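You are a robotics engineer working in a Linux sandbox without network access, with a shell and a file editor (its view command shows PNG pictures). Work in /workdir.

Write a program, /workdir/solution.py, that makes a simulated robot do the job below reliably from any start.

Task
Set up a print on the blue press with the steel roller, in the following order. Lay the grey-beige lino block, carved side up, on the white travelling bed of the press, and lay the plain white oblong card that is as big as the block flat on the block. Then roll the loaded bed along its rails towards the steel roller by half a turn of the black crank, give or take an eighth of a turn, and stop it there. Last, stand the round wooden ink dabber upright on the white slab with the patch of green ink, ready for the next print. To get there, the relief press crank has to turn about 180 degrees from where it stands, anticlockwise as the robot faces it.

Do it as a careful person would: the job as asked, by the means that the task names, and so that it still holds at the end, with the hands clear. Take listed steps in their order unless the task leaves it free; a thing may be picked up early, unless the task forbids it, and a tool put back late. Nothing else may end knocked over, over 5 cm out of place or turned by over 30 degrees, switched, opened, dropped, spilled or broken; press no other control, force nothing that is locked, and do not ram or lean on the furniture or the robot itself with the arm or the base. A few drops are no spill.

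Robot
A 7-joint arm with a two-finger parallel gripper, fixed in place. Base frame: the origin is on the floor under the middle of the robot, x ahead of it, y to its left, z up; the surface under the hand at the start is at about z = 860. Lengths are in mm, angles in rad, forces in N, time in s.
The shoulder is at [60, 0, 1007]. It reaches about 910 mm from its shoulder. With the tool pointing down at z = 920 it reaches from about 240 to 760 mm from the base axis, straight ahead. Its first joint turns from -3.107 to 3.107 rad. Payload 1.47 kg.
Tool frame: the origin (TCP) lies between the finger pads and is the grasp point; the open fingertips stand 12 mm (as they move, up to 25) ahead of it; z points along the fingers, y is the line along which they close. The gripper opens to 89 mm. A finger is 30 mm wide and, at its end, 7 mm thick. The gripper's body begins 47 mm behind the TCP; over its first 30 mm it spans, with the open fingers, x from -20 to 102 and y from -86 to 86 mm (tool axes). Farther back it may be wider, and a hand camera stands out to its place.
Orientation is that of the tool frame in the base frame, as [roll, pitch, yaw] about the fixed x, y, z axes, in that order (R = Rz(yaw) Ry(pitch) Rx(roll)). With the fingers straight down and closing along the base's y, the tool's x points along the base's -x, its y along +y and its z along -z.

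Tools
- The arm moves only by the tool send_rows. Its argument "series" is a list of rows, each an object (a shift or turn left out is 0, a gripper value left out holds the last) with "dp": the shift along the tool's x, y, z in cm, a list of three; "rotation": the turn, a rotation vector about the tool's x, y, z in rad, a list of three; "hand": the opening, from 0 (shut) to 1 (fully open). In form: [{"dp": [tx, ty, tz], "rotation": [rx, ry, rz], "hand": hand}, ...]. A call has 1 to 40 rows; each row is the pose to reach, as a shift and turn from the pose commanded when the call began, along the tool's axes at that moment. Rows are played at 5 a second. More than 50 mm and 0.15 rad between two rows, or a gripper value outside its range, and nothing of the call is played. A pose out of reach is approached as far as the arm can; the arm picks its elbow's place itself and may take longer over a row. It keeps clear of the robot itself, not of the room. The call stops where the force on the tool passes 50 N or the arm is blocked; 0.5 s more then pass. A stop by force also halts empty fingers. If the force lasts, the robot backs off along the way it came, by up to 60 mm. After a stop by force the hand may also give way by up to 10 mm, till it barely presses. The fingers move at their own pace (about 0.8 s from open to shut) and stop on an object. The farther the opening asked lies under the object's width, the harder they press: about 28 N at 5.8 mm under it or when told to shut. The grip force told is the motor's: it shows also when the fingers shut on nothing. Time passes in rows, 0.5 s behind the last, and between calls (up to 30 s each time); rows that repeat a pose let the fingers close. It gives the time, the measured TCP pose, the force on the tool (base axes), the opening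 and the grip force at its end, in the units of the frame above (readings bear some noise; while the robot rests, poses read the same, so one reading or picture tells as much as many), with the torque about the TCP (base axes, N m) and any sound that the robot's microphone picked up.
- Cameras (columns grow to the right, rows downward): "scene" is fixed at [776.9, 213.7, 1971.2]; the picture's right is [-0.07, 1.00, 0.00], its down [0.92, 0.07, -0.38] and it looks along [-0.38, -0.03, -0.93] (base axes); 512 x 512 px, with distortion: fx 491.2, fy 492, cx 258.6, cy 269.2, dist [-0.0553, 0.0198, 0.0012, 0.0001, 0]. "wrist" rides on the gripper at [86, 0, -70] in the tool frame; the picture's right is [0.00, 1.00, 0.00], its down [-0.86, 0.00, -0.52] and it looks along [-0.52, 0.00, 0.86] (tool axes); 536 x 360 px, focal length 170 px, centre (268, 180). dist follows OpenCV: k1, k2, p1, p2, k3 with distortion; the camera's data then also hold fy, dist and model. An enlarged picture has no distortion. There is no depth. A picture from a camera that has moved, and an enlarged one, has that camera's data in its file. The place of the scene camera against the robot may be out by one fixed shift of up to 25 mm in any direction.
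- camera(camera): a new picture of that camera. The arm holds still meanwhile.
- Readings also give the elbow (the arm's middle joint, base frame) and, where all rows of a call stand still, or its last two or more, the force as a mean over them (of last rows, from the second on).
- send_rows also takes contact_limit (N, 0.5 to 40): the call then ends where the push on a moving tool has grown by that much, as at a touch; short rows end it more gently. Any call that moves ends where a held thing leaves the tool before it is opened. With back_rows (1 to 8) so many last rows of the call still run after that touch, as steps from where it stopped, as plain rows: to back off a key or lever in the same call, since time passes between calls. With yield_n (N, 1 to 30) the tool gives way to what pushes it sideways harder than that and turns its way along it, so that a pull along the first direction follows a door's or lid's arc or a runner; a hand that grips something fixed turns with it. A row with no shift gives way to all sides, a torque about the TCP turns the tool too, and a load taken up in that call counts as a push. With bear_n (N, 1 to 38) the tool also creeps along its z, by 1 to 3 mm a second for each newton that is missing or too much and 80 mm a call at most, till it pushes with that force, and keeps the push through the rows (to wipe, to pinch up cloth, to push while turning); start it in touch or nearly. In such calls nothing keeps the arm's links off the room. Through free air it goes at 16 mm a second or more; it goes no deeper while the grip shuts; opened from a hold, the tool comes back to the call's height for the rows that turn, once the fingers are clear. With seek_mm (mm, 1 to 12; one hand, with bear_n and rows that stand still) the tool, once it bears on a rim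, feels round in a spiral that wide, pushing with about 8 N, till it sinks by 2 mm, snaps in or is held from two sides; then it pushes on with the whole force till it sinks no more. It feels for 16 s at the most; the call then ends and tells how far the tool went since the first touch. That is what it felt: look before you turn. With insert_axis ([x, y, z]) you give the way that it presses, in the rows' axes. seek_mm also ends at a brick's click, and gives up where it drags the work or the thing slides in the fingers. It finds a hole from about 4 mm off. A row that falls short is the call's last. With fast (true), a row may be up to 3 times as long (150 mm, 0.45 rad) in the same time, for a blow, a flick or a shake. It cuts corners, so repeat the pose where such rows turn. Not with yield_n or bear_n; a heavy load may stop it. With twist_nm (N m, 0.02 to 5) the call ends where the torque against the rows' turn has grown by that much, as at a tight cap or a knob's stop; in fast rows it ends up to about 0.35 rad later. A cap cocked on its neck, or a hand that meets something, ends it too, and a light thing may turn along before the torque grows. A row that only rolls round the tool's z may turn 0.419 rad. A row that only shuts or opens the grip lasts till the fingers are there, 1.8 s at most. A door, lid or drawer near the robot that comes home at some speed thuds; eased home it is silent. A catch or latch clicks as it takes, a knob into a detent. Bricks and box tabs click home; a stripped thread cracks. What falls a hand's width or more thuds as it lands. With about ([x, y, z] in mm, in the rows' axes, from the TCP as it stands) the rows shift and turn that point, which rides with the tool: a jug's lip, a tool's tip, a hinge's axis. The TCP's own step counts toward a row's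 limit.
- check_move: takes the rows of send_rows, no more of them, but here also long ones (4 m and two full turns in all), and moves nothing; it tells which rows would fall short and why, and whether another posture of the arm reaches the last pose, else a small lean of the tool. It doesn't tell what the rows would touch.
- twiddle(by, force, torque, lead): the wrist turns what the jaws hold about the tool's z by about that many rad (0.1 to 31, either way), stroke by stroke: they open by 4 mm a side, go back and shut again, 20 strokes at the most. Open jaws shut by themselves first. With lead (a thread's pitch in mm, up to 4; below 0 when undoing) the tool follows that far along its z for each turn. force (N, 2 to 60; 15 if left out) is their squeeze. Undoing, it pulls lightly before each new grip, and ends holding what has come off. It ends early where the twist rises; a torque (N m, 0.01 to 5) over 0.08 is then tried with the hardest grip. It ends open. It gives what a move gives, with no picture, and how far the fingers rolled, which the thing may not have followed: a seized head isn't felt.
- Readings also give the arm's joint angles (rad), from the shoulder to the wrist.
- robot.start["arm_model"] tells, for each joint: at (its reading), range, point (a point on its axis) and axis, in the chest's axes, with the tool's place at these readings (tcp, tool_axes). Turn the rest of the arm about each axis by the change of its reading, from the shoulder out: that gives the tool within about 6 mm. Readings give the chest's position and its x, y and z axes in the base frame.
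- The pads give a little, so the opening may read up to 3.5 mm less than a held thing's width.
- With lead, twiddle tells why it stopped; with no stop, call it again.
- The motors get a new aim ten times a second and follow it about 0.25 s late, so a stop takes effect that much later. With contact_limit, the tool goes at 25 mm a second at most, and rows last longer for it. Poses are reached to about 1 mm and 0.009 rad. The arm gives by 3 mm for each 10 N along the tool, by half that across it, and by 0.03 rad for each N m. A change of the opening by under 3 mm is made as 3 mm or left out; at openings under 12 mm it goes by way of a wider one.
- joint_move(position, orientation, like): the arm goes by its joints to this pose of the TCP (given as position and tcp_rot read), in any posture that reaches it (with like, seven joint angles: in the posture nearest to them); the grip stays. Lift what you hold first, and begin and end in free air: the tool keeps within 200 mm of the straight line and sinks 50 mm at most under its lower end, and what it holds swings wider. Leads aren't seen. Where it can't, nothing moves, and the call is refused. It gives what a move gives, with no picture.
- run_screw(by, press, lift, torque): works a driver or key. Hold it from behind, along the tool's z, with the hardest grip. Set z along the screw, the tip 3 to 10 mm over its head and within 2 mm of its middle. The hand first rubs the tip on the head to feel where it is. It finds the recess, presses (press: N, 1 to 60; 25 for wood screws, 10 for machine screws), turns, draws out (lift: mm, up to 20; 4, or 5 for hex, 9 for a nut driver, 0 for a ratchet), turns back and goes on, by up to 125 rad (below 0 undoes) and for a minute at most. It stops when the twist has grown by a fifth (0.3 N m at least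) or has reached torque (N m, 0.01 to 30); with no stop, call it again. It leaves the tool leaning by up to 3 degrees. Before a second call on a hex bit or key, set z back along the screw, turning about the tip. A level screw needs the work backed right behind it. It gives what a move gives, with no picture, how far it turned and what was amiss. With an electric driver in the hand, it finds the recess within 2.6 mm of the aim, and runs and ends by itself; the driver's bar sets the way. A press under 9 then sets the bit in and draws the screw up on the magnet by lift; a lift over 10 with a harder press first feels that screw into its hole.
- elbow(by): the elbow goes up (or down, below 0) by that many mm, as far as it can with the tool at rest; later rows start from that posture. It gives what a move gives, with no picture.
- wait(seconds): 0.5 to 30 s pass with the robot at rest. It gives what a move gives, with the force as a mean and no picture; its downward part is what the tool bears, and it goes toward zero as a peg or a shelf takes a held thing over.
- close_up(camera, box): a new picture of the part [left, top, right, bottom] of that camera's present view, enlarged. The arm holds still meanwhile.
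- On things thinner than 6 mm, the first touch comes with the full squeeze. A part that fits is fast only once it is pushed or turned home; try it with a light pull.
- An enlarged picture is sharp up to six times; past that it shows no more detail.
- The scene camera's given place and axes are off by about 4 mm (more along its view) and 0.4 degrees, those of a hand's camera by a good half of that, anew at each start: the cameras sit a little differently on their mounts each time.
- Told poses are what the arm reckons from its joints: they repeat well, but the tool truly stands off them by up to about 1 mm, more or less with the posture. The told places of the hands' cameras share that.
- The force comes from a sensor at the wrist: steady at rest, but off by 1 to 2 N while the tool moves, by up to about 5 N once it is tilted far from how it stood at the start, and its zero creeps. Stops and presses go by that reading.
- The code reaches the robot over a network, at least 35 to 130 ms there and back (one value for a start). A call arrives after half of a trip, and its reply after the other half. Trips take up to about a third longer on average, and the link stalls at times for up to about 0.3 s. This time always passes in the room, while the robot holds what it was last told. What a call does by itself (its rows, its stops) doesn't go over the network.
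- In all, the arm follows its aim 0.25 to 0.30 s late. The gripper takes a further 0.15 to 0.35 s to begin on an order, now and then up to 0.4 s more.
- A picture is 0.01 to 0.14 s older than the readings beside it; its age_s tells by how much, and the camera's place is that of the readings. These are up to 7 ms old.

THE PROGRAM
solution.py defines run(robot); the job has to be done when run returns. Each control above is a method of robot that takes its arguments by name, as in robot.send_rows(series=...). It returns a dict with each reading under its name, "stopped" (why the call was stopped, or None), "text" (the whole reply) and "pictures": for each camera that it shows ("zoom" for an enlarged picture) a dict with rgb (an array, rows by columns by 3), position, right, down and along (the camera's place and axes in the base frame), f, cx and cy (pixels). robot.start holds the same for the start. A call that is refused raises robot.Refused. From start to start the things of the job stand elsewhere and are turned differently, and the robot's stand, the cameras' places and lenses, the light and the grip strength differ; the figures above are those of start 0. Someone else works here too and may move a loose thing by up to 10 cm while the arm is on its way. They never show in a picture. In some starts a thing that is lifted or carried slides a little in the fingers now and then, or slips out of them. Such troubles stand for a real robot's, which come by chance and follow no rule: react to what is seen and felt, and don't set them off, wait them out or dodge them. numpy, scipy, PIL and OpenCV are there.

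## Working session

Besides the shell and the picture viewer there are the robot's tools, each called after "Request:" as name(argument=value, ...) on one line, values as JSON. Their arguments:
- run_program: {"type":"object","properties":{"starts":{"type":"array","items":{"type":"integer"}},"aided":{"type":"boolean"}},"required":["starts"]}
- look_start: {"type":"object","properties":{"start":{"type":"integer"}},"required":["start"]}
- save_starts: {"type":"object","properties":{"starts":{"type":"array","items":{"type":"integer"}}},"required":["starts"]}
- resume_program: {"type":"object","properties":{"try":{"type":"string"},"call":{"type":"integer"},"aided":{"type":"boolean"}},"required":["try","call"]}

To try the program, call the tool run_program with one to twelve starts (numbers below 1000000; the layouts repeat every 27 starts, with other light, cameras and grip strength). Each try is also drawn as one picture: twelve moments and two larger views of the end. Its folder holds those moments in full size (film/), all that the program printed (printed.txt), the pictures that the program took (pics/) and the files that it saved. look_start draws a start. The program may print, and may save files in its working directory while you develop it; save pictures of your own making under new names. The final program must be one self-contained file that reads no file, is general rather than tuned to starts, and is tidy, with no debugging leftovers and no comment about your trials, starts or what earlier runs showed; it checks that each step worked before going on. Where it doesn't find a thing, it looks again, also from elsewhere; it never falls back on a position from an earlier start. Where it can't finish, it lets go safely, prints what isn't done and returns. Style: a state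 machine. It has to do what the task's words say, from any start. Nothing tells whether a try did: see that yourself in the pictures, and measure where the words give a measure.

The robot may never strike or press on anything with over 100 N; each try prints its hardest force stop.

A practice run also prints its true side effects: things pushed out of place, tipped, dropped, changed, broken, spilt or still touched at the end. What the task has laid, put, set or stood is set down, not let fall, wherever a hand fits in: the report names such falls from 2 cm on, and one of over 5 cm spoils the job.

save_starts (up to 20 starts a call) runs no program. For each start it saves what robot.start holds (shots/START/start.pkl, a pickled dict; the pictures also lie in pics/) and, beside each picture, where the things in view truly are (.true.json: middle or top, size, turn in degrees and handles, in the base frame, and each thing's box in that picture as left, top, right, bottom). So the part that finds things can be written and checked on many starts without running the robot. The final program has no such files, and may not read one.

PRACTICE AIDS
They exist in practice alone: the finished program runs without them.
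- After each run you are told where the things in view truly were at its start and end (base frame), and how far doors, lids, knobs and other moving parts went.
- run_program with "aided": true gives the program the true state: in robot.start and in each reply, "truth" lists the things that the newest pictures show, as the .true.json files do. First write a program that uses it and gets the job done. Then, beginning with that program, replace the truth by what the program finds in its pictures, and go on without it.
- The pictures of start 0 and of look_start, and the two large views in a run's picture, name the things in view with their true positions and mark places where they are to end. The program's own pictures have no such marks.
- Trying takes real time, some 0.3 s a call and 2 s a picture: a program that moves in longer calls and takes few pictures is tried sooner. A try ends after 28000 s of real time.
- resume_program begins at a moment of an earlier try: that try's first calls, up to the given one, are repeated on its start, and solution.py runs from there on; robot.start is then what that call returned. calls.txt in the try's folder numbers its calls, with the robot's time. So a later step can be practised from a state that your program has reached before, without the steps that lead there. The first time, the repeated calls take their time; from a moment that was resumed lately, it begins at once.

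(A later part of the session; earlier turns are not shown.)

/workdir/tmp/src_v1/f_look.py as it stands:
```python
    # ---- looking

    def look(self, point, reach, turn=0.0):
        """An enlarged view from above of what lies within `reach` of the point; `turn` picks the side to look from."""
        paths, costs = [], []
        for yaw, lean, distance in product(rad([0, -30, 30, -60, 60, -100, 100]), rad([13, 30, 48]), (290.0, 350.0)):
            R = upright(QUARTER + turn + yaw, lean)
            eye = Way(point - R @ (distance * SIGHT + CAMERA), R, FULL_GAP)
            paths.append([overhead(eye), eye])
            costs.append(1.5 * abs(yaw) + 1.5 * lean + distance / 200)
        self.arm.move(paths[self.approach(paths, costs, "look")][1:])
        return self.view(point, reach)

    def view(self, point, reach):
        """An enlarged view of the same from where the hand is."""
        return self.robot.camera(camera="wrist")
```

```bash
cd /workdir; cat src/d_vision.py
```

```text
# ---------------------------------------------------------------- seeing
# Colours are (lightness, warmth, pinkness) on a log scale, and are judged against the surface round a thing.

COLOUR_AXES = np.array([[1 / 3, 1, 1], [1 / 3, 0, -2], [1 / 3, -1, 1]], np.float32)

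# Where a thing is seen; how well its colours and its outline show there, and how much of it is in sight (0 to 1).
Sighting = namedtuple("Sighting", "pose match support seen")


class View:
    """A picture placed in the arm's working frame; what the hand hides in a wrist picture is left out."""

    def __init__(self, picture, arm, from_wrist=True):
        self.eye = arm.axes.T @ (picture["position"] - arm.origin)
        self.frame = arm.axes.T @ np.column_stack([picture[axis] for axis in ("right", "down", "along")])
        self.focal = np.array([picture["f"], picture.get("fy", picture["f"])])
        self.centre = np.array([picture["cx"], picture["cy"]])
        self.distortion = picture.get("dist", (0.0,) * 5)
        blur = max(0.4, picture["f"] / 600) if from_wrist else 0.6
        self.image = np.log(cv2.GaussianBlur(picture["rgb"].astype(np.float32), (0, 0), blur) + 8) @ COLOUR_AXES
        if from_wrist:
            self.eye += arm.here.R @ arm.camera_error
            self.hide_hand(arm.here._replace(gap=arm.reply["finger_gap"]))

    def hide_hand(self, hand):
        p, R, gap = hand
        tip, swing = tip_length(gap), knuckle_angle(gap) + rad(27)
        knuckle_y, knuckle_z = 23 + 55 * np.sin(swing), 55 * np.cos(swing) - 97
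        heel = [(gap / 2 - 1, tip - 52), (gap / 2 + 16, tip - 42)]
        finger = [(gap / 2 - 1, tip + 1), (gap / 2 + 7, tip + 1), (gap / 2 + 13, tip - 10)]
        knuckle = [(knuckle_y + 4, knuckle_z + 4), (knuckle_y + 8, knuckle_z - 10), (knuckle_y - 35, knuckle_z - 15)]
        hulls = [[(x, side * y, z) for x in (-15, 15) for y, z in heel + part]
                 for part in (finger, knuckle) for side in (-1, 1)]
        hulls.append([(x, y, z) for x, z in ((26, -48), (40, -80)) for y in (-70, 70)])
        hidden = np.zeros(self.image.shape[:2], np.uint8)
        for hull in hulls:
            pixels = self.pixels(placed(np.array(hull), p, R))
            if np.isfinite(pixels).all():
                cv2.fillConvexPoly(hidden, cv2.convexHull(pixels.astype(np.int32)), 1)
        self.image[hidden > 0] = np.nan

    def pixels(self, points):
        x, y, depth = np.moveaxis((points - self.eye) @ self.frame, -1, 0)
        x, y = (np.clip(value / np.maximum(depth, 1.0), -9, 9) for value in (x, y))
        k1, k2, p1, p2, k3 = self.distortion
        r2 = np.minimum(x * x + y * y, 1.0)
        radial = 1 + r2 * (k1 + r2 * (k2 + r2 * k3))
        bent = np.stack([x * radial + 2 * p1 * x * y + p2 * (r2 + 2 * x * x),
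                         y * radial + 2 * p2 * x * y + p1 * (r2 + 2 * y * y)], -1)
        return np.where(depth[..., None] > 1, bent * self.focal + self.centre, np.nan)

    def colours(self, points):
        """The colours at which points [..., n, 3] are seen; NaN out of sight."""
        pixels = np.nan_to_num(self.pixels(points), nan=-9).astype(np.float32)
        found = cv2.remap(self.image, pixels.reshape(-1, *pixels.shape[-2:]), None, cv2.INTER_LINEAR,
                          borderValue=(np.nan,) * 3)
        return found.reshape(points.shape)

    def surface(self, zone, z):
        """The commonest colour in a zone (x from, x to, y from, y to) at that height; NaN out of sight."""
        colours = self.colours(grid(zone, 5.0, z)).reshape(-1, 3)
        colours = colours[np.isfinite(colours[:, 0])]
        return np.median(colours, 0) if len(colours) > 50 else np.full(3, np.nan)


def grid(zone, step, z):
    """Points [y, x] that cover a zone."""
    x, y = np.meshgrid(np.arange(zone[0], zone[1], step), np.arange(zone[2], zone[3], step))
    return np.stack([x, y, np.full(x.shape, z)], -1)


def around(place, reach):
    return place[0] - reach, place[0] + reach, place[1] - reach, place[1] + reach


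def all_of(*margins):
    """Evidence from -1 to 1 that all the margins are positive; 0 where nothing is seen."""
    return np.nan_to_num(np.tanh(np.min(margins, 0))).astype(np.float32)


def woodiness(colour):
    """Warmth, allowing for the way in which wood pales in bright light."""
    return colour[..., 1] + 0.35 * np.maximum(colour[..., 0], -0.4)


def like_lino(colour):
    light, warmth, pink = np.moveaxis(colour, -1, 0)
    return all_of((-0.1 - woodiness(colour)) / 0.04, (0.22 - light) / 0.08, (light + 0.9) / 0.2,
                  (warmth + 0.36) / 0.05, (0.05 - np.abs(pink + 0.01)) / 0.02 + 0.5)


def like_lino_on_white(colour):
    return all_of((colour[..., 1] - 0.1) / 0.04, (-0.2 - colour[..., 0]) / 0.1, (colour[..., 0] + 1.3) / 0.2)


def like_paper(colour):
    return all_of((-0.26 - colour[..., 1]) / 0.06, (colour[..., 0] - 0.02) / 0.1, (colour[..., 2] + 0.07) / 0.03)


def like_bench(colour):
    return all_of((woodiness(colour) + 0.13) / 0.04, (0.05 - colour[..., 2]) / 0.02, (colour[..., 0] + 1.2) / 0.2)


def like_dark_wood(colour):
    light, warmth, pink = np.moveaxis(np.nan_to_num(colour), -1, 0)
    return np.clip([(-0.3 - light) / 0.6, (warmth + 0.2) / 0.15, 0.4 + pink / 0.17], 0, 1).prod(0)


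def like_black(colour):
    return all_of((-0.55 - colour[..., 0]) / 0.3, (0.33 - np.abs(colour[..., 1] + 0.36)) / 0.1)


def best_matches(layers, zone, step, reach, yaws, count):
    """The best poses in the zone, well apart, each with its score.

    A layer is (evidence on the zone's grid widened by `reach`, function that weighs points in the thing's frame)."""
    span = np.arange(-round(reach / step), round(reach / step) + 1) * step
    points = np.stack([*np.meshgrid(span, span), np.zeros((len(span),) * 2)], -1)
    scores = np.array([sum(cv2.matchTemplate(np.float32(evidence), np.float32(weigh(points @ yawed(yaw))), cv2.TM_CCORR)
                           for evidence, weigh in layers) for yaw in yaws])
    best, found = scores.max(0), []
    for _ in range(count):
        row, column = np.unravel_index(best.argmax(), best.shape)
        pose = np.array([zone[0] + column * step, zone[2] + row * step, yaws[scores[:, row, column].argmax()]])
        found.append((best[row, column], pose))
        cv2.circle(best, (int(column), int(row)), int(12 / step) + 4, -9, -1)
    return found


def widened(zone, step, reach, z):
    reach = round(reach / step) * step
    return grid(np.add(zone, (-reach, reach + step, -reach, reach + step)), step, z)


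def balanced(inside, outside):
    return inside / inside.sum() / 2 - outside / outside.sum() / 2


def edge_offsets(view, middles, normals, lengths, reach, scale):
    """For each piece of edge: how far out along its normal the colour within gives way, and how clearly.

    `scale` is what counts as a clear change in each of the colour's three parts."""
    out = np.arange(-reach - 3, reach + 3.1, 0.5)
    along = np.cross(UP, normals)[:, None] * np.outer(lengths, np.linspace(-0.4, 0.4, 9))[..., None]
    points = (middles[:, None] + along)[:, :, None] + normals[:, None, None] * out[:, None]
    colours = view.colours(points.reshape(len(middles), -1, 3)).reshape(points.shape).mean(1)
    seen = np.isfinite(colours).all((1, 2))
    offsets, strengths = np.zeros(len(middles)), np.full(len(middles), np.nan)
    if seen.any():
        ratio = np.exp((colours[seen] - np.median(colours[seen, :3], (0, 1))) @ np.linalg.inv(COLOUR_AXES))
        unlike = np.linalg.norm((ratio - 1) @ COLOUR_AXES / scale, axis=-1)
        rise = 4 * gaussian_filter1d(unlike, 2.0, order=1, mode="nearest")
        best = (rise[:, 6:-6] / (1 + unlike[:, :-12])).argmax(1) + 6
        near = np.abs(np.arange(len(out)) - best[:, None]) <= 4
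        steep = near * np.maximum(rise - 0.6 * (rise * near).max(1, keepdims=True), 1e-6)
        pieces = np.arange(len(best))
        offsets[seen] = steep @ out / steep.sum(1)
        strengths[seen] = np.maximum(unlike[pieces, best + 3], unlike[pieces, best + 6]) - unlike[pieces, best - 6]
    return offsets, strengths


def pieces_of(corners, count):
    """Cuts level edges, from corner to corner with the thing on the left, into (middle, outward normal, length)."""
    pieces = []
    for a, b in zip(np.array(corners[:-1], float), np.array(corners[1:], float)):
        length = np.linalg.norm(b - a)
        pieces += [(a + t * (b - a), np.cross(b - a, UP) / length, 0.9 * length / count)
                   for t in 0.04 + 0.92 * (np.arange(count) + 0.5) / count]
    return pieces


def fit_outline(view, parts, pose, reaches):
    """Moves an outline from `pose` on to the edges in the picture: the new pose, its support, and how much is seen.

    Each part of the outline is (pieces of edge round one colour, scale of that colour's changes)."""
    pose = np.array(pose, float)
    for reach in reaches:
        rows, offsets, strengths = [], [], []
        for pieces, scale in parts:
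            middles, normals, lengths = (np.array(column) for column in zip(*pieces))
            middles, normals = middles @ yawed(pose[2]).T, normals @ yawed(pose[2]).T
            offset, strength = edge_offsets(view, middles + at_height(pose, 0), normals, lengths, reach, scale)
            rows += [(*normal[:2], arm / 50, 1.0) for normal, arm in zip(normals, np.cross(middles, normals)[:, 2])]
            offsets, strengths = np.append(offsets, offset), np.append(strengths, strength)
        seen = np.isfinite(strengths)
        rows, offsets, strengths, change = np.array(rows)[seen], offsets[seen], strengths[seen], np.zeros(4)
        for tolerance in reach / np.array([1, 1.5, 2, 2]):
            weights = np.clip(strengths - 0.4, 0, 1.5) / (1 + ((offsets - rows @ change) / tolerance) ** 2) ** 2
            change = np.linalg.solve(rows.T * weights @ rows + np.diag([0.03, 0.03, 0.03, 3]), rows.T * weights @ offsets)
        pose += change[:3] / (1, 1, 50)         # the last unknown is how far blur swells the thing
    shown = (strengths > 0.9) & (np.abs(offsets - rows @ change) < 2.2)
    return pose, shown.sum() / max(seen.sum(), 1), seen.mean()


class Oblong:
    """A flat thing, known by its four edges and by its colour, which a round patch in the middle doesn't share."""

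    def __init__(self, half, height, evidence, scale, patch=0.0):
        self.half, self.height, self.evidence, self.scale, self.patch = half, height, evidence, scale, patch

    def weigh(self, points):
        out, radius = (np.abs(points[..., :2]) - self.half).max(-1), np.linalg.norm(points, axis=-1)
        return balanced((out < 0) & (radius >= self.patch * 1.1), (out > 1) & (out < 11) | (radius < self.patch * 0.8))

    def fit(self, view, pose, level, reaches=(8.0, 4.0, 3.0)):
        corners = outline((0, 0, 0), self.half, level + self.height)[[0, 1, 2, 3, 0]]
        return fit_outline(view, [(pieces_of(corners, 4), self.scale)], pose, reaches)

    def sightings(self, view, zone, level, surface):
        """The likeliest places in the zone, for a thing that rests at `level` on a surface of that colour."""
        step, reach = 3.0, np.hypot(*self.half) + 12
        evidence = self.evidence(view.colours(widened(zone, step, reach, level + self.height)) - surface)
        for match, pose in best_matches([(evidence, self.weigh)], zone, step, reach, rad(np.arange(-90, 90, 5)), 4):
            pose, support, seen = self.fit(view, pose, level)
            yield Sighting(pose, match, support, seen)


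class Dabber:
    """It is known by its dark round foot, part of which the handle hides."""

    FOOT_Z, REACH = 9.0, 36.0
    HANDLE = ((26, 11), (40, 9), (55, 11), (70, 13), (80, 14), (92, 9))         # height, radius

    def handle_mask(self, points, eye):
        """Which points of the foot's plane the handle hides; they and the eye are given from the foot's middle."""
        hidden = np.zeros(points.shape[:-1], bool)
        for height, radius in self.HANDLE:
            spread = eye[2] / (eye[2] - height + self.FOOT_Z)
            hidden |= np.linalg.norm(points[..., :2] - eye[:2] * (1 - spread), axis=-1) < radius * spread + 1
        return hidden

    def weigh(self, points, eye=None):
        out = np.linalg.norm(points, axis=-1) - DABBER_RADIUS
        shown = True if eye is None else ~self.handle_mask(points, eye)
        return balanced((out < -0.5) & (out > -12) & shown, (out > 0.5) & (out < 8) & shown)

    def sightings(self, view, zone, level, surface):
        def best(zone, step, weigh, count):
            evidence = like_dark_wood(view.colours(widened(zone, step, self.REACH, level + self.FOOT_Z)) - surface)
            return best_matches([(evidence, weigh)], zone, step, self.REACH, [0.0], count)

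        rim = DABBER_RADIUS * heading(np.arange(17) * np.pi / 8)
        for _, rough in best(zone, 3.0, self.weigh, 4):
            eye = view.eye - at_height(rough, level + self.FOOT_Z)
            match, pose = best(around(rough, 16), 1.0, lambda points: self.weigh(points, eye), 1)[0]
            middle = at_height(pose, level + self.FOOT_Z)
            normals = rim[~self.handle_mask(1.15 * rim, view.eye - middle)] / DABBER_RADIUS
            inner, outer = (view.colours(middle + normals[None] * (DABBER_RADIUS + out))[0] for out in (-3, 3))
            step = (like_dark_wood(inner - surface) - like_dark_wood(outer - surface) > 0.3) | ((outer - inner)[:, 0] > 0.25)
            seen = np.isfinite(inner + outer)[:, 0]
            yield Sighting(pose, 2.5 * match, step[seen].sum() / max(seen.sum(), 1), seen.sum() / max(len(seen), 6))


LOOKS = {"slab": Oblong(SLAB_HALF, SLAB_THICKNESS, like_paper, (0.12, 0.08, 0.07), patch=45.0),
         "block": Oblong(SHEET_HALF - 1.5, THICKNESS["block"], like_lino, (0.25, 0.08, 0.07)),
         "card": Oblong(SHEET_HALF, THICKNESS["card"], like_paper, (0.12, 0.08, 0.07)),
         "dabber": Dabber()}
BLOCK_ON_BED = Oblong(SHEET_HALF - 1.5, THICKNESS["block"], like_lino_on_white, (0.15, 0.08, 0.1))
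CARD_ON_BLOCK = Oblong(SHEET_HALF, THICKNESS["card"], None, (0.05, 0.08, 0.1))


def likeliest(sightings):
    """The best of the sightings that are good enough, or None."""
    good = [one for one in sightings if one.match > 0.35 and one.support > 0.6 and one.seen > 0.6
            and one.match + one.support > 1.2]
    return max(good, key=lambda one: one.match + one.support * np.sqrt(one.seen), default=None)


def spot_stack(view, near, white):
    """The poses of the card and of the block under it, near a pose on the bed; None if no card shows there."""
    def card_rim(points):
        out = (np.abs(points[..., :2]) - SHEET_HALF).max(-1)
        return balanced((out < 0) & (out > -6), (out > 0) & (out < 4))

    step, reach, level = 1.5, 85.0, BED_Z + THICKNESS["block"]
    zone, yaws = around(near, 48), near[2] + rad(np.arange(-30, 31, 2))
    colours = view.colours(widened(zone, step, reach, level)) - white
    paper = np.nan_to_num(np.clip(colours[..., 0] / 0.25, -1, 0.3) - np.clip(colours[..., 1] / 0.15, 0, 1))
    card, support, _ = CARD_ON_BLOCK.fit(view, best_matches([(paper, card_rim)], zone, step, reach, yaws, 1)[0][1],
                                         level, (4.0, 3.0))
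    points = widened(zone, step, reach, level)
    out = (np.abs((points - at_height(card, level)) @ yawed(card[2]))[..., :2] - SHEET_HALF).max(-1)
    lino = like_lino_on_white(colours)
    if support < 0.55 or (lino[out < -3] > 0).mean() > 0.15:
        return None

    def block_top(points):
        return (np.abs(points[..., :2]) <= SHEET_HALF).all(-1)

    bare = np.where(out > 0, lino, 0.01)
    return card, best_matches([(bare, block_top)], zone, step, reach, card[2] + rad(np.arange(-30, 31)), 1)[0][1]


def carving_depth(view, pose, level):
    """How strongly the lightness varies over the middle of the block."""
    points = placed(grid((-42, 42, -26, 26), 1.0, THICKNESS["block"]), at_height(pose, level), yawed(pose[2]))
    light = view.colours(points)[..., 0]
    return np.nanstd(cv2.GaussianBlur(light, (0, 0), 1.5) - cv2.GaussianBlur(light, (0, 0), 8))


def spot_press(views, zone, step, yaws):
    """The press's rough pose in the zone, by its blue foot and its white bed, and how well it matches (to 1)."""
    def within(points, *parts):
        x, y = points[..., 0], points[..., 1]
        return np.any([(x > x0) & (x < x1) & (y > y0) & (y < y1) for x0, x1, y0, y1 in parts], 0)

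    def foot(points):
        return balanced(within(points, (-288, 293, -116, -98), (70, 293, -116, 60)),
                        within(points, (-288, 335, -160, -120), (300, 335, -120, 60)))

    def bed(points):
        return balanced(within(points, (-280, -55, -88, 88)),
                        within(points, (-310, 290, -120, -96), (-310, -288, -96, 88), (70, 290, -96, 88)))

    reach, blue, white = 375.0, 0.0, 0.0
    for view in views:
        low, high = (view.colours(widened(zone, step, reach, z)) for z in (BENCH_Z + 12, BED_Z))
        usual = np.nanmedian(view.image[..., 0])
        blue += all_of((-0.2 - low[..., 1]) / 0.15, (usual - 0.2 - low[..., 0]) / 0.2) / len(views)
        white += all_of((0.24 - np.abs(high[..., 1])) / 0.06, (high[..., 0] - usual + 0.1) / 0.15) / len(views)
    match, pose = best_matches([(blue / 2, foot), (white / 2, bed)], zone, step, reach, yaws, 1)[0]
    return pose, match


def fit_press(view, pose):
    """The press's exact pose, by the front of its foot and the long edges of its bed, and its support."""
    z = BENCH_Z + 6
    foot = [piece for corners, count in (([(-290, -116, z), (-70, -116, z)], 5), ([(70, -116, z), (295, -116, z)], 5),
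                                         ([(-290, -98, z), (-290, -112, z)], 2), ([(295, -112, z), (295, -98, z)], 2))
            for piece in pieces_of(corners, count)]
    bed = [piece for y, xs in ((-BED_HALF[1], (-260, -80)), (BED_HALF[1], (-80, -260)))
           for piece in pieces_of([(x, y, BED_Z) for x in xs], 5)]
    return fit_outline(view, [(foot, (0.5, 0.5, 2.0)), (bed, (0.15, 0.2, 0.2))], pose, (10.0, 5.0, 3.0))[:2]


def straight_edge(view, corners, count, scale):
    """How far outward of the corners' line an edge is seen; None where it doesn't show."""
    middles, normals, lengths = (np.array(column) for column in zip(*pieces_of(corners, count)))
    offsets, strengths = edge_offsets(view, middles, normals, lengths, 7.0, scale)
    offsets = offsets[strengths > 0.9]
    agreeing = np.abs(offsets - offsets[:, None]) < 1.5
    if len(offsets) == 0 or agreeing.sum(1).max() < max(3, count / 4):
        return None
    return offsets[agreeing[agreeing.sum(1).argmax()]].mean()


def steepest_rise(profile, width):
    """Where the profile rises most, comparing `width` values on either side."""
    return np.convolve(profile, np.repeat([1, -1], width), "valid").argmax() + width


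def spot_bench_edge(view, wood, xs, ys):
    """The y of the bench's front edge in that stretch, or None."""
    points = grid((*xs, *ys), 2.0, BENCH_Z)
    y = points[steepest_rise(like_bench(view.colours(points) - wood).mean(1), 6), 0, 1] - 1
    offset = straight_edge(view, [(x, y, BENCH_Z) for x in xs], int((xs[1] - xs[0]) / 25), (0.25, 0.08, 0.06))
    return None if offset is None else y - offset


def spot_bed(view):
    """The x of the bed's middle, by its left end, or None."""
    points = grid((-340, -70, -70, 70), 2.0, BED_Z)
    colours = view.colours(points) - view.surface((-190, -70, 55, 85), BED_Z)
    white = all_of((colours[..., 0] + 0.35) / 0.1, (0.15 - np.abs(colours[..., 1])) / 0.05)
    x = points[0, steepest_rise(white.mean(0), 12), 0] - 1
    offset = straight_edge(view, [(x, y, BED_Z) for y in (80, -80)], 8, (0.15, 0.2, 0.2))
    return None if offset is None else x - offset + BED_HALF[0]


def spot_crank(view, wood):
    """The crank's angle, by its black handle, and how well that matches (to 1)."""
    angles = rad(np.arange(-90.0, 270.0))
    y, out = (part.ravel() for part in np.meshgrid(np.arange(HANDLE_Y[0] - 14, -132, 3), np.arange(-22.0, 23, 2)))
    axis = handle_point(angles[:, None], y)
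    across = np.cross(axis - view.eye, (0, 1, 0))
    points = axis + out[:, None] * across / np.linalg.norm(across, axis=-1, keepdims=True)
    beyond = np.maximum(np.abs(out) - HANDLE_RADIUS, HANDLE_Y[0] - y)
    scores = gaussian_filter1d(like_black(view.colours(points) - wood) @ balanced(beyond < -1, beyond > 2), 2)
    return angles[scores.argmax()], scores.max()
```

```bash
cd /workdir; cat src/e_job.py
```

```text
# ---------------------------------------------------------------- the job

STEPS = ("the block is not laid on the bed", "the card is not laid on the block",
         "the crank is not turned by half a turn", "the dabber does not stand on the slab")
MOST_VISITS = {"slide_sheet": 12, "lay_sheet": 9, "square_sheet": 7, "turn_crank": 4, "move_dabber": 5, "recover": 8}
BLOCK_SHIFT = -5.0            # the block lies a little left of the bed's middle, to stay short of the roller
CARD_SHORT = 2.5              # the card is laid this much short, so that any error is on the near side
GRIP_HEIGHT = 72.0            # on the dabber, over its foot


class Job:
    """A state machine: each state is a method that gives the next one, and the last gives None."""

    def __init__(self, robot):
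        self.robot, self.arm = robot, Arm(robot)
        self.step = 0                    # index into STEPS
        self.visits = Counter()
        self.places = {}                 # name: (x, y, yaw) as last seen
        self.levels = {}                 # name: height of what the thing rests on
        self.doubts = {}                 # name: the pose at which it last seemed to have moved
        self.edge = -420.0               # y of the front of the bench; provisional until it is seen
        self.crank = self.crank_start = self.bed_x = self.bed_start = self.chart = self.pinch = None

    def run(self):
        state = self.find_press
        try:
            while state:
                self.visits[self.step, state.__name__] += 1
                if self.visits[self.step, state.__name__] > MOST_VISITS.get(state.__name__, np.inf):
                    raise GiveUp("too many tries")
                try:
                    state = state()
                except (Trouble, self.robot.Refused) as trouble:
                    print(f"{state.__name__}: {trouble}")
                    state = self.recover
        except GiveUp as reason:
            try:
                self.let_go()
            except (Trouble, self.robot.Refused) as trouble:
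                print(f"The hand could not be drawn back: {trouble}")
            print(f"Not finished ({reason}): " + "; ".join(STEPS[self.step:]) + ".")

    # ---- what is known of the room

    @property
    def sheet(self):
        return ("block", "card")[self.step]

    def loose_boxes(self, without=None):
        shapes = {"block": [(SHEET_HALF, THICKNESS["block"])], "card": [(SHEET_HALF, THICKNESS["card"])],
                  "slab": [(SLAB_HALF, SLAB_THICKNESS)], "dabber": [((22, 22), 25.0), ((13, 13), DABBER_HEIGHT + 1)]}
        return [standing(pose, half, self.levels[name], height) for name, pose in self.places.items()
                if name != without for half, height in shapes[name]]

    def fixed_boxes(self):
        angles = np.arange(0, 2 * np.pi, 0.5) if self.crank is None else [self.crank]
        return furniture(self.edge) + [one for angle in angles for one in crank_boxes(angle)]

    def boxes(self, without=None):
        return [bench(self.edge)] + self.fixed_boxes() + self.loose_boxes(without)

    def approach(self, paths, costs, purpose, boxes=None):
        """Rises, and goes to the start of the best of the paths; gives its index."""
        self.rise()
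        index = self.arm.approach(boxes or self.boxes(), paths, costs)
        if index is None:
            raise Trouble(f"no way for the arm to {purpose}")
        return index

    def rise(self):
        """Takes the hand up to travelling height by the roomiest way."""
        here = self.arm.here
        if here.p[2] > TRAVEL_Z - 30 and here.p[1] < -180:
            return
        paths = [[here] * 4 + [self.arm.overhead(here)]]
        for back, front, up in product((0.0, 40.0), (0.0, 60.0, 130.0), (12.0, 70.0)):
            first = shifted(here, 12 * UP - back * here.R[:, 2])
            second = shifted(first, (0, -min(front, max(first.p[1] + 340, 0)), 0))
            paths.append([here, first, second, shifted(second, up * UP), self.arm.overhead(second)])
        p, R, gap = subdivide(paths, 15.0, 0.15)
        crowding = (np.maximum(25 - hand_room(self.boxes(), p, R, gap), 0) ** 2).sum(1)
        detour = np.linalg.norm(np.diff(p, axis=1), axis=2).sum(1)
        strain = self.arm.model.follow([], np.tile(self.arm.posture, (len(paths), 1)), p[:, 3:], R[:, 3:])
        self.arm.move(paths[np.argmin(crowding + detour + 100 * np.minimum(strain, 20))][1:], slack=30.0)

    # ---- the states that take stock

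    def find_press(self):
        """Finds the press roughly, from afar, and makes its frame the working one."""
        arm = self.arm
        for turn in (-0.7, -0.7, 0.0):
            views = [View(self.robot.camera(camera="scene")["pictures"]["scene"], arm, from_wrist=False), self.view()]
            pose, match = spot_press(views, around(arm.model.shoulder, 1000), 12.0, rad(np.arange(0, 360, 5)))
            if match > 0.4:
                arm.move_frame(pose)
                return self.check_camera
            posture = arm.posture + turn * np.eye(7)[0]
            _, _, tcp, tool = arm.model.chain(posture[None])
            arm.swing(Way(tcp[0], tool[0], arm.gap), posture)
        raise GiveUp("the press is nowhere to be seen")

    def check_camera(self):
        """Views one thing from three sides, to learn how far the hand's camera sits off its told place."""
        self.notice(self.look(np.array([30.0, -250.0, BENCH_Z]), distance=400.0))
        across = np.column_stack([(0, 1, 0), np.cross((0, 1, 0), SIGHT)])
        for name in [name for name in ("card", "block", "slab") if name in self.places]:
            rows, seen = [], []
            for turn in rad([-95, 0, 95]):
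                view = self.look(at_height(self.places[name], BENCH_Z), turn)
                pose, support, _ = LOOKS[name].fit(view, self.places[name], BENCH_Z, (12.0, 6.0, 3.0))
                if support > 0.7:
                    ray = at_height(pose, BENCH_Z) - view.eye
                    shift = self.arm.here.R @ across
                    rows += list(np.hstack([np.eye(2), (np.outer(ray, shift[2]) / ray[2] - shift)[:2]]))
                    seen += list(pose[:2])
            if len(seen) == 6:
                rows, seen = np.vstack([rows, 0.15 * np.eye(4)[2:]]), np.append(seen, (0, 0))
                answer = np.linalg.lstsq(rows, seen, rcond=None)[0]
                if np.abs(rows @ answer - seen).max() < 2:
                    self.arm.camera_error += across @ answer[2:]
                    break
        self.places.clear()
        return self.measure_press

    def measure_press(self):
        """Sets the working frame exactly, and notes how the crank and the bed stand at the start."""
        for x, turn in ((0, 0.0), (-40, 0.5), (40, -0.5)):
            view = self.look(np.array([x, -150.0, BED_Z]), turn, 330.0)
            pose, support = fit_press(view, spot_press([view], around((0, 0), 60), 3.0, rad(np.arange(-8, 9)))[0])
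            if support > 0.65:
                self.arm.move_frame(pose)
                self.locate_crank()
                self.crank_start, self.bed_start = self.crank, self.bed_x
                return self.survey_bench
        raise GiveUp("the press can't be made out")

    def survey_bench(self):
        """Finds the bench's edge and all that lies on the bench."""
        for x, turn in ((30, 0.0), (-100, 0.6), (150, -0.6)):
            view = self.look(np.array([x, -250.0, BENCH_Z]), turn, 400.0)
            edge = spot_bench_edge(view, self.wood(view), (BENCH_LEFT + 30, 400), (-480, -260))
            if edge is not None:
                break
        else:
            raise GiveUp("the bench's edge can't be made out")
        self.edge = edge
        self.notice(view)
        for name in LOOKS:
            if name not in self.places and not self.locate_on_bench(name):
                raise GiveUp(f"the {name} is nowhere to be seen")
        return self.find_sheet

    # ---- the states of a sheet

    def find_sheet(self):
        name = self.sheet
        self.locate_sheet(name)
        if self.levels[name] > BENCH_Z:
            return self.check_sheet
        over_edge = any(Pinch.is_possible(self.places[name], self.edge, side) for side in (1, -1))
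        return self.lay_sheet if over_edge else self.slide_sheet

    def push_paths(self, planner, push):
        """The hand's paths for a push, in every stance and with several ways in and out, and their costs."""
        side, bend, length = push
        track, paths, costs = push_track(self.places[planner.name], side, bend, length, 9), [], []
        for stance in STANCES:
            cost = planner.stance_cost(stance, track, side, bend)
            stroke = [Way(p, R, stance.gap) for p, R in zip(*stance.poses(planner.name, track, side, bend))]
            off = shifted(stroke[-1], 3 * UP - 5 * heading(track[-1, 2] + side * QUARTER))
            first, midway, last = (shifted(way, 12 * UP) for way in (stroke[0], stroke[5], off))
            from_above = [[way, way, shifted(way, 15 * UP - 35 * way.R[:, 2])] for way in (first, last)]
            from_front = [[way, way, shifted(way, (0, min(-310 - way.p[1], 0), 0))] for way in (first, last)]
            ways_in = (from_above[0], from_front[0], [first, midway, from_front[1][2]])
            for (k, way_in), (m, way_out) in product(enumerate(ways_in), enumerate((from_above[1], from_front[1]))):
                paths.append([*way_in[::-1], *stroke, off, *way_out])
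                costs.append(cost + 0.1 * (k + m))
        return paths, costs

    def slide_sheet(self):
        """Makes the first push of a plan that brings the sheet over the bench's edge."""
        name, arm = self.sheet, self.arm
        self.rise()
        self.chart = self.chart or EdgeChart(arm, [bench(self.edge)] + self.fixed_boxes(), self.edge,
                                             np.array([self.bed_x + BLOCK_SHIFT, 0.0, BED_Z]))
        planner = SlidePlanner(name, self.fixed_boxes(), self.loose_boxes(name), self.edge, self.chart)
        for push in planner.plan(self.places[name])[:25]:
            paths, costs = self.push_paths(planner, push)
            index = arm.approach(self.boxes(name), paths, costs)
            if index is not None:
                break
        else:
            raise Trouble(f"no push brings the {name} to the edge")
        way_in, stroke, way_out = paths[index][:3], paths[index][3:-4], paths[index][-4:]
        arm.move(way_in[1:])
        free_force = arm.reply["ft_force"][2]
        landed = arm.feel_down(stroke[0].p[2], 5.0, 3.0) and arm.here.p[2] < stroke[0].p[2] + 3.5
        if self.has_moved(name) or not landed:
            arm.move(way_in[::-1])
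            return self.find_sheet
        arm.scrape(stroke, free_force)
        self.places[name] = slid(self.places[name], *push)
        arm.move(way_out)
        return self.find_sheet

    def sheet_target(self):
        """Where the sheet belongs, and the height of what it lies on there."""
        if self.sheet == "block":
            return np.array([self.bed_x + BLOCK_SHIFT, 0.0, 0.0]), BED_Z
        x, y, yaw = self.places["block"]
        return np.array([x, y, wrap(yaw, np.pi)]), BED_Z + THICKNESS["block"]

    def lay_sheet(self):
        """Pinches the sheet at the bench's edge, carries it to the bed and lays it down."""
        name, arm = self.sheet, self.arm
        pose, (target, level), boxes = self.places[name], self.sheet_target(), self.boxes(name)
        end_course = target[2] + QUARTER
        end = at_height(target, level) - CARD_SHORT * (name == "card") * heading(end_course)
        transfers, costs = [], []
        for side, lane, rise, dip in product((1, -1), (-270.0, -215.0), (22.0, 118.0), (LAY_DIP, rad(65))):
            if Pinch.is_possible(pose, self.edge, side):
                transfers.append(Transfer(name, pose, self.edge, end, end_course, side, lane, BENCH_Z + rise, dip))
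                costs.append(2 * shortfall(transfers[-1].sheet_room(boxes), 20.0, 6.0)
                             + rise / 100 + 0.5 * (dip > LAY_DIP))
        self.rise()
        index = arm.approach(boxes, [transfer.path for transfer in transfers], costs)
        if index is None:
            if self.chart:
                self.chart.failures.append(pose)
            return self.slide_sheet
        pinch, down, lift, carry = (getattr(transfers[index], part) for part in ("pinch", "down", "lift", "carry"))
        arm.move(down[1:])
        if self.has_moved(name):
            arm.move(down[::-1])
            return self.find_sheet
        arm.move(lift, step=8.0)
        arm.grip(0.0)
        if not arm.holding:
            arm.move(lift[-3::-1], step=10.0)
            arm.move(down[::-1])
            return self.find_sheet
        self.pinch = pinch
        del self.places[name]
        arm.move(carry, step=25.0)
        arm.move([pinch.held(end + 10 * UP, end_course, LAY_DIP)], step=10.0)
        self.put_sheet_down(end, end_course)
        self.places[name], self.levels[name] = target, level
        return self.find_sheet

    def put_sheet_down(self, middle, course):
        """Feels for the support with the sheet's far edge, then lowers the near edge and draws the fingers out."""
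        arm, pinch = self.arm, self.pinch
        if not arm.holding:
            raise Trouble("the sheet is no longer in the fingers")
        expected = pinch.held(middle, course, LAY_DIP).p[2]
        if not arm.feel_down(expected, 12.0, 1.5):
            raise Trouble("the sheet found no support")
        early = arm.here.p[2] - expected
        pinch.depth = np.clip(pinch.depth - early / np.sin(LAY_DIP), 3.0, 42.0)
        touch = pinch.held(middle, course, LAY_DIP)
        arm.move([shifted(arm.here, 3 * UP), shifted(touch, 3 * UP), shifted(touch, 0.5 * UP)], step=5.0)
        self.pinch = None
        arm.move(pinch.let_down(middle, course), step=6.0)

    def misfit(self):
        """For the side where the sheet stands farthest over its place: how far, the way to push, and where."""
        target, _ = self.sheet_target()
        corners = (outline(self.places[self.sheet], SHEET_HALF, 0.0)[:4] - at_height(target, 0))
        worst = []
        for side in range(4):
            course = target[2] + side * QUARTER
            over, left = -corners @ heading(course) - SHEET_HALF[side % 2], corners @ heading(course + QUARTER)
            a, b = np.argsort(-over)[:2]
            turn = (over[a] - over[b]) / (left[a] - left[b])
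            room = SHEET_HALF[1 - side % 2] - 18
            lever = np.clip(1500 * turn / max((over[a] + over[b]) / 2, 1.0), -room, room)
            spot = (at_height(target, BED_Z) - SHEET_HALF[side % 2] * heading(course)
                    + ((left[a] + left[b]) / 2 + lever) * heading(course + QUARTER))
            worst.append((over[a], course, spot))
        return max(worst, key=lambda entry: entry[0])

    def check_sheet(self):
        squared = self.visits[self.step, "square_sheet"]
        if self.misfit()[0] > {"block": 14.0, "card": 3.5}[self.sheet] + max(0, 1.5 * (squared - 2)):
            return self.square_sheet
        self.step += 1
        return self.find_sheet if self.step == 1 else self.find_crank

    def square_sheet(self):
        """Pushes the side that stands over back to where it belongs, with shut fingers."""
        arm, (over, course, spot) = self.arm, self.misfit()
        ahead = heading(course)
        outward = np.arctan2(*(spot - arm.model.shoulder)[1::-1])
        hands = [(leaning(outward, out) @ leaning(course, along) @ upright(course + k * QUARTER),
                  abs(along - rad(12)) + 1.5 * out + 0.5 * (k % 2 == 0))
                 for out, along, k in product(rad([0, 18, 32]), rad([22, 10, -2, -20]), range(4))]
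        paths = []
        for R, _ in hands:
            end = Way(spot + 1.5 * UP + pushing_offset(R, 0.0, ahead, 5.0) + 1.0 * ahead, R, 0.0)
            start = shifted(end, -(over + RUN_UP) * ahead)
            above = shifted(start, 40 * UP)
            paths.append([above, start, end, shifted(end, -6 * ahead), above])
        index = self.approach(paths, [cost for _, cost in hands], f"square the {self.sheet}", self.boxes(self.sheet))
        above, start, *stroke = paths[index]
        arm.move([shifted(start, 14 * UP)])
        touched = arm.feel_down(start.p[2] - 1.5, 4.0, 3.0)
        rise = (arm.here.p - start.p)[2]
        if touched and rise > 2.5:
            raise Trouble("the fingers came down on something")
        level = (1.5 + rise if touched else 0.0) * UP
        arm.move([shifted(way, level) for way in [start, *stroke[:2]]], step=3.0)
        arm.move([above])
        return self.find_sheet

    # ---- the crank

    def find_crank(self):
        """Goes on to the dabber once the crank and the bed both show half a turn."""
        self.locate_crank()
        turned, travel = wrap(self.crank - self.crank_start - QUARTER) + QUARTER, self.bed_x - self.bed_start
        self.crank = self.crank_start + turned
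        if abs(turned - np.pi) > rad(15):
            return self.turn_crank
        if abs(travel - BED_TRAVEL * turned) > 15:
            raise GiveUp("the bed doesn't follow the crank")
        self.step += 1
        return self.find_dabber

    def turn_crank(self):
        """Takes the handle between the fingers and leads it round its circle."""
        arm, goal = self.arm, self.crank_start + np.pi
        circle = handle_point(np.linspace(self.crank, goal, 31), HANDLE_Y[0] + 20)
        hands = [(upright(-QUARTER, -rad(lean)), lean / 100) for lean in (20, 30, 40)]
        hands += [(upright(QUARTER, rad(lean)), lean / 100) for lean in (50, 60, 68)]
        paths = []
        for R, _ in hands:
            ways = [Way(point - 6 * R[:, 2], R, 2 * HANDLE_RADIUS) for point in circle]
            first, last = ways[0]._replace(gap=56.0), ways[-1]._replace(gap=44.0)
            before, after = shifted(first, -65 * R[:, 2]), shifted(last, -45 * R[:, 2] - (0, 35, 0))
            clear = shifted(after, (0, -30, 60))
            paths.append([before, first, *ways, last, after, clear])
        boxes = [bench(self.edge), box((-14, 14), (-126, -112), (CRANK_Z - 14, CRANK_Z + 14))]
        index = self.approach(paths, [cost for _, cost in hands], "turn the crank",
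                              boxes + furniture(self.edge) + self.loose_boxes())
        _, first, *ways, last, after, clear = paths[index]
        arm.move([first], step=15.0)
        arm.grip(2 * HANDLE_RADIUS - 3)
        stopped = None
        if arm.reply["finger_force"] > 5:
            stopped = arm.try_move([way._replace(gap=arm.gap) for way in ways[1:]], step=12.0, slack=20.0)
        arm.grip(last.gap)
        arm.move([shifted(arm.here, after.p - last.p), shifted(arm.here, clear.p - last.p)], slack=25.0)
        if stopped:
            print(f"turn_crank: {stopped}")
        return self.find_crank

    # ---- the dabber

    def find_dabber(self):
        self.locate_dabber()
        if self.levels["dabber"] > BENCH_Z:
            self.step += 1
            return self.finish
        return self.move_dabber

    def move_dabber(self):
        """Takes the dabber by its handle, carries it low over the bench and stands it on the ink."""
        arm, boxes = self.arm, self.boxes("dabber")
        source = at_height(self.places["dabber"], self.levels["dabber"] + GRIP_HEIGHT)
        goal = at_height(self.places["slab"], BENCH_Z + SLAB_THICKNESS + GRIP_HEIGHT)
        outward = np.arctan2(*(goal - arm.model.shoulder)[1::-1])
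        self.rise()
        for lean in rad([12, 28, 42, 55]):
            paths, costs = [], []
            for facing, start, turn, lane in product((0, np.pi), rad(np.arange(-30, 181, 35)), (0, -0.5, 0.5), (-225.0,)):
                hand = [upright(course + facing, lean * np.cos(facing)) for course in (start, outward + turn)]
                take, put = Way(source, hand[0], 60.0), Way(goal, hand[1], 60.0)
                before, after = (shifted(way, -55 * way.R[:, 2] + 30 * UP) for way in (take, put))
                z = goal[2] + 14
                carry = [Way(np.array([x, y, z]), R, 0.0) for x, y, R in
                         ((*source[:2], take.R), (source[0], min(source[1], lane), take.R), (*goal[:2], put.R))]
                paths.append([before, take, *carry, put, after])
                costs.append(0.3 * abs(start - outward - turn) + 0.3 * abs(turn) + 0.1 * facing)
            index = arm.approach(boxes, paths, costs)
            if index is not None:
                break
        else:
            raise Trouble("no way for the arm to move the dabber")
        before, take, *carry, put, after = paths[index]
        if self.has_moved("dabber"):
            return self.find_dabber
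        arm.move([take], step=15.0)
        arm.grip(0.0)
        if not arm.holding:
            arm.move([take, before])
            return self.find_dabber
        arm.move(carry, step=25.0)
        if not arm.holding or not arm.feel_down(put.p[2], 14.0, 3.0):
            raise Trouble("the dabber didn't come down on the slab")
        arm.move([shifted(arm.here, 0.8 * UP)])
        arm.grip(put.gap)
        self.places["dabber"], self.levels["dabber"] = self.places["slab"], BENCH_Z + SLAB_THICKNESS
        arm.move([after], step=20.0)
        return self.find_dabber

    # ---- mishaps and the end

    def let_go(self):
        """Sets down whatever is in the fingers and draws the hand back."""
        arm = self.arm
        if arm.holding:
            arm.feel_down(BENCH_Z + 10, 0.0, 2.0)
        self.pinch = None
        arm.grip(max(arm.gap, 44.0))
        if arm.here.p[2] < TRAVEL_Z - 10:
            arm.move([shifted(arm.here, -35 * arm.here.R[:, 2] + 10 * UP)], step=10.0)
            self.rise()

    def recover(self):
        self.let_go()
        if self.bed_start is None:
            return self.find_press
        if not self.step:
            return self.survey_bench
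        return (self.find_sheet, self.find_sheet, self.find_crank, self.find_dabber, self.finish)[self.step]

    def finish(self):
        self.rise()
        print("Done: the block and the card lie on the bed, the crank is turned and the dabber stands on the ink.")
        return None
```

```bash
cd /workdir; cat src/f_look.py; cat runs/018_start1085/log.txt | cut -c1-220
```

```text
    # ---- looking

    def look(self, point, turn=0.0, distance=290.0):
        """A view of the point from above; `turn` picks the way that the camera faces."""
        paths, costs = [], []
        for yaw, lean, extra in product(rad([0, -30, 30, -60, 60, -100, 100]), rad([13, 30, 48]), (0.0, 60.0)):
            R = upright(QUARTER + turn + yaw, lean)
            paths.append([Way(point - R @ ((distance + extra) * SIGHT + CAMERA), R, FULL_GAP)])
            costs.append(1.5 * abs(yaw) + 1.5 * lean + extra / 200)
        self.approach(paths, costs, "look")
        return self.view()

    def view(self):
        return View(self.robot.camera(camera="wrist")["pictures"]["wrist"], self.arm)

    def close_view(self, view, point, reach):
        """An enlarged picture of what lies within `reach` of the point in the view just taken."""
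        pixels = view.pixels(point + reach * heading(np.arange(8) * np.pi / 4))
        corners = np.clip([pixels.min(0), pixels.max(0)], 0, view.image.shape[1::-1])
        reply = self.robot.close_up(camera="wrist", box=corners.round().astype(int).ravel().tolist())
        return View(reply["pictures"]["zoom"], self.arm)

    def wood(self, view):
        return view.surface((BENCH_LEFT + 10, 430, -350, -125), BENCH_Z)

    def sight(self, view, name):
        """The best sighting of the thing on the bench, or None."""
        zone = (BENCH_LEFT + 12, 435, self.edge - 20, -40)
        sightings = LOOKS[name].sightings(view, zone, BENCH_Z, self.wood(view))
        if name != "slab" and "slab" in self.places:
            sightings = [one for one in sightings if apart(one.pose, self.places["slab"]) > 60]
        return likeliest(sightings)

    def notice(self, view):
        """Notes the things that the view shows on the bench and that belong there still; gives their names."""
        names = set()
        for name in LOOKS:
            sighting = self.levels.get(name, BENCH_Z) == BENCH_Z and self.sight(view, name)
            if sighting and apart(sighting.pose, view.eye) < 1.3 * (view.eye[2] - BENCH_Z):
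                self.places[name], self.levels[name] = sighting.pose, BENCH_Z
                names.add(name)
        return names

    def locate_on_bench(self, name):
        """Looks at the thing from close by, and searches the bench if it has gone. Tells whether it was found."""
        aside = (30, -70, 0) if name == "dabber" else 0          # from right above, its handle hides its foot
        others = [(np.array([x, -260.0, BENCH_Z]), turn) for turn in (0.0, 0.9) for x in (30, -220, 260)]
        self.levels[name] = BENCH_Z
        for _ in range(len(others) + 3):
            aimed = self.places.pop(name, None)
            if aimed is not None:
                view = self.look(at_height(aimed, BENCH_Z) + aside)
            elif others:
                view = self.look(*others.pop(0), distance=350.0)
            else:
                break
            if name in self.notice(view) and aimed is not None and apart(aimed, self.places[name]) < 70:
                self.measure_edge(view, self.places[name][0])
                return True
        return False

    def measure_edge(self, view, x):
        """Corrects the bench's edge near x, if the camera stood over the bench."""
        xs = max(x - 200, BENCH_LEFT + 15), x + 200
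        edge = spot_bench_edge(view, self.wood(view), xs, (self.edge - 25, self.edge + 25))
        if edge is not None and view.eye[1] > edge and abs(edge - self.edge) < 6:
            self.edge = edge

    def locate_on_bed(self, name):
        """Looks for the block on the bed, or for the card on the block. Tells whether it is there."""
        middle = np.array([self.bed_x, 0.0, BED_Z])
        for turn in (0.0, 0.8):
            view = self.close_view(self.look(middle - (0, 25, 0), turn), middle, 135.0)
            white = np.nanmax([view.surface((self.bed_x - 112, self.bed_x + 20, y, y + 18), BED_Z)
                               for y in (-84, 66)], 0)
            if name == "card":
                stack = spot_stack(view, self.places["block"], white)
                if stack:
                    self.places["card"], self.places["block"] = stack
                    self.levels["card"] = BED_Z + THICKNESS["block"]
                    return True
            else:
                sighting = likeliest(BLOCK_ON_BED.sightings(view, around(middle, 105), BED_Z, white))
                if sighting:
                    self.places["block"], self.levels["block"] = sighting.pose, BED_Z
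                    return True
        return False

    def locate_sheet(self, name):
        searches = [self.locate_on_bench, self.locate_on_bed]
        if self.levels.get(name, BENCH_Z) > BENCH_Z:
            searches.reverse()
        if not any(search(name) for search in searches):
            raise GiveUp(f"the {name} is nowhere to be seen")

    def has_moved(self, name):
        """A last glance from where the hand is: whether the thing seems to have left its place."""
        view, pose, level = self.view(), self.places[name], self.levels[name]
        if name == "dabber":
            found, _, support, seen = max(LOOKS[name].sightings(view, around(pose, 6), level, self.wood(view)),
                                          key=lambda one: one.match)
        else:
            found, support, seen = LOOKS[name].fit(view, pose, level)
        doubted = self.doubts.get(name)
        if seen < 0.3 or (support > 0.5 and apart(found, pose) < 6) or (doubted is not None and apart(doubted, pose) < 4):
            return False
        self.doubts[name] = pose
        return True

    def locate_crank(self):
        """Notes where the crank and the bed stand."""
        for x, turn in ((-40, 0.0), (30, 0.6), (-80, -0.6)):
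            view = self.look(np.array([x, -140.0, BED_Z]), turn, 330.0)
            (angle, match), bed_x = spot_crank(view, self.wood(view)), spot_bed(view)
            if match > 0.45 and bed_x is not None:
                self.crank, self.bed_x = angle, bed_x
                return
        raise GiveUp("the crank and the bed can't be made out")

    def locate_dabber(self):
        """Notes where the slab and the dabber stand."""
        if not self.locate_on_bench("slab"):
            raise GiveUp("the slab is nowhere to be seen")
        if self.visits[self.step, "move_dabber"]:
            slab, level = at_height(self.places["slab"], BENCH_Z + SLAB_THICKNESS), BENCH_Z + SLAB_THICKNESS
            view = self.look(slab + (-50, -60, 0))
            sighting = likeliest(LOOKS["dabber"].sightings(view, around(slab, 50), level, self.wood(view)))
            if sighting:
                self.places["dabber"], self.levels["dabber"] = sighting.pose, level
                return
        if not self.locate_on_bench("dabber"):
            raise GiveUp("the dabber is not seen standing anywhere")


def run(robot):
    Job(robot).run()
  camera [-0.3  3.2 -0.1] frame err [12.1 16. ] 0.0 true crank 0.0 shoulder [-148. -644. 1007.]
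  crank -11 bed -190.8 frame err [17.3  0.5] -0.9 true crank 0.0
  edge -375.6 slab [ 356.3 -247.6  -61.5] z860 err [-4.1  1.3  0.4] z860 t0 | block [ 155.3 -207.5   44.7] z860 err [-1.7  0.2  0.6] z860 t0 | card [-115.7 -287.7   -0.1] z860 err [ 1.6 -0.2 -0.2] z860 t0 | dabber [-294.
  bench True block [ 157.4 -207.7   44.6] z860 err [0.4 0.  0.5] z860 t0 edge -377.9
-> slide_sheet (step 0, t=42)
   approach 30/60 q [-0.8  0.3  0.   1.8  0.7  1.1 -1.9]
   feel True -0.4
  bench True block [ 210.7 -362.7   -3.9] z860 err [ 0.1 -1.1 -0. ] z860 t0 edge -377.9
-> lay_sheet (step 0, t=70)
   approach 9/16 q [-0.1 -0.7 -1.1  2.7  0.3  0.5  0.2]
   grip 0 5.6 26.8
   feel True 4.4
  bed True block [-197.3    3.7   -0.1] z946 err [ 1.4 -1.2 -0.2] z946 t0 | 
-> check_sheet (step 0, t=113)
  bench True card [-116.5 -287.7    0.1] z860 err [ 0.8 -0.2  0. ] z860 t0 edge -375.5
-> slide_sheet (step 1, t=119)
   approach 6/60 q [ 0.2 -0.3 -0.   2.4 -0.   1.  -1.4]
   feel True -0.1
  bench True card [  83.6 -290.     0.3] z860 err [ 0.9 -0.4  0.2] z860 t0 edge -379.8
-> slide_sheet (step 1, t=148)
   approach 20/60 q [ 0.  -0.3 -0.7  2.6  0.   0.5 -0.7]
   feel True -0.4
  bench True card [ 105.9 -362.2   22.5] z860 err [ 0.3 -0.2  0.4] z860 t0 edge -381.1
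-> lay_sheet (step 1, t=173)
   approach 9/16 q [-0.1 -0.9 -1.1  2.6  0.1  0.9  0. ]
   grip 0 0.8 23.5
   feel True 3.3
  bed True card [-197.9    3.5    0. ] z952 err [ 0.8 -1.4 -0.1] z952 t0 | block [-242.3    3.7   -1. ] z946 err [-43.6  -1.2  -1.1] z946 t0
-> check_sheet (step 1, t=214)
-> square_sheet (step 1, t=214)
   approach 7/48 q [-0.1  0.8 -0.1  0.7  0.3  1.6 -0.1]
   feel True -0.1
  bed True card [-223.7    4.6   -0.8] z952 err [ 1.  -0.6  0.1] z952 t0 | block [-290.3  -44.3   29.2] z946 err [-67.6 -50.5  30.1] z946 t0
-> check_sheet (step 1, t=238)
-> square_sheet (step 1, t=238)
   approach 23/48 q [-0.1  0.7 -0.   1.   0.2  1.2 -0.7]
   feel True -0.5
  bed False card [-223.7    4.6   -0.8] z952 err [204.4 -38.8 -75.9] z0 t165 | block [-290.3  -44.3   29.2] z946 err [ -5.5 -43.5   0.1] z860 t58
  bench False card - z860 edge -381.1
   grip 89 88.8 0.1
   move t=308 [ 315.1 -304.  1139.7] err [ -4.    2.8 -26.5] f [ 0.3  0.1 -0.1] gap 88.8 the arm fell short
The hand could not be drawn back: the arm fell short
Not finished (the card is nowhere to be seen): the card is not laid on the block; the crank is not turned by half a turn; the dabber does not stand on the slab.
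```

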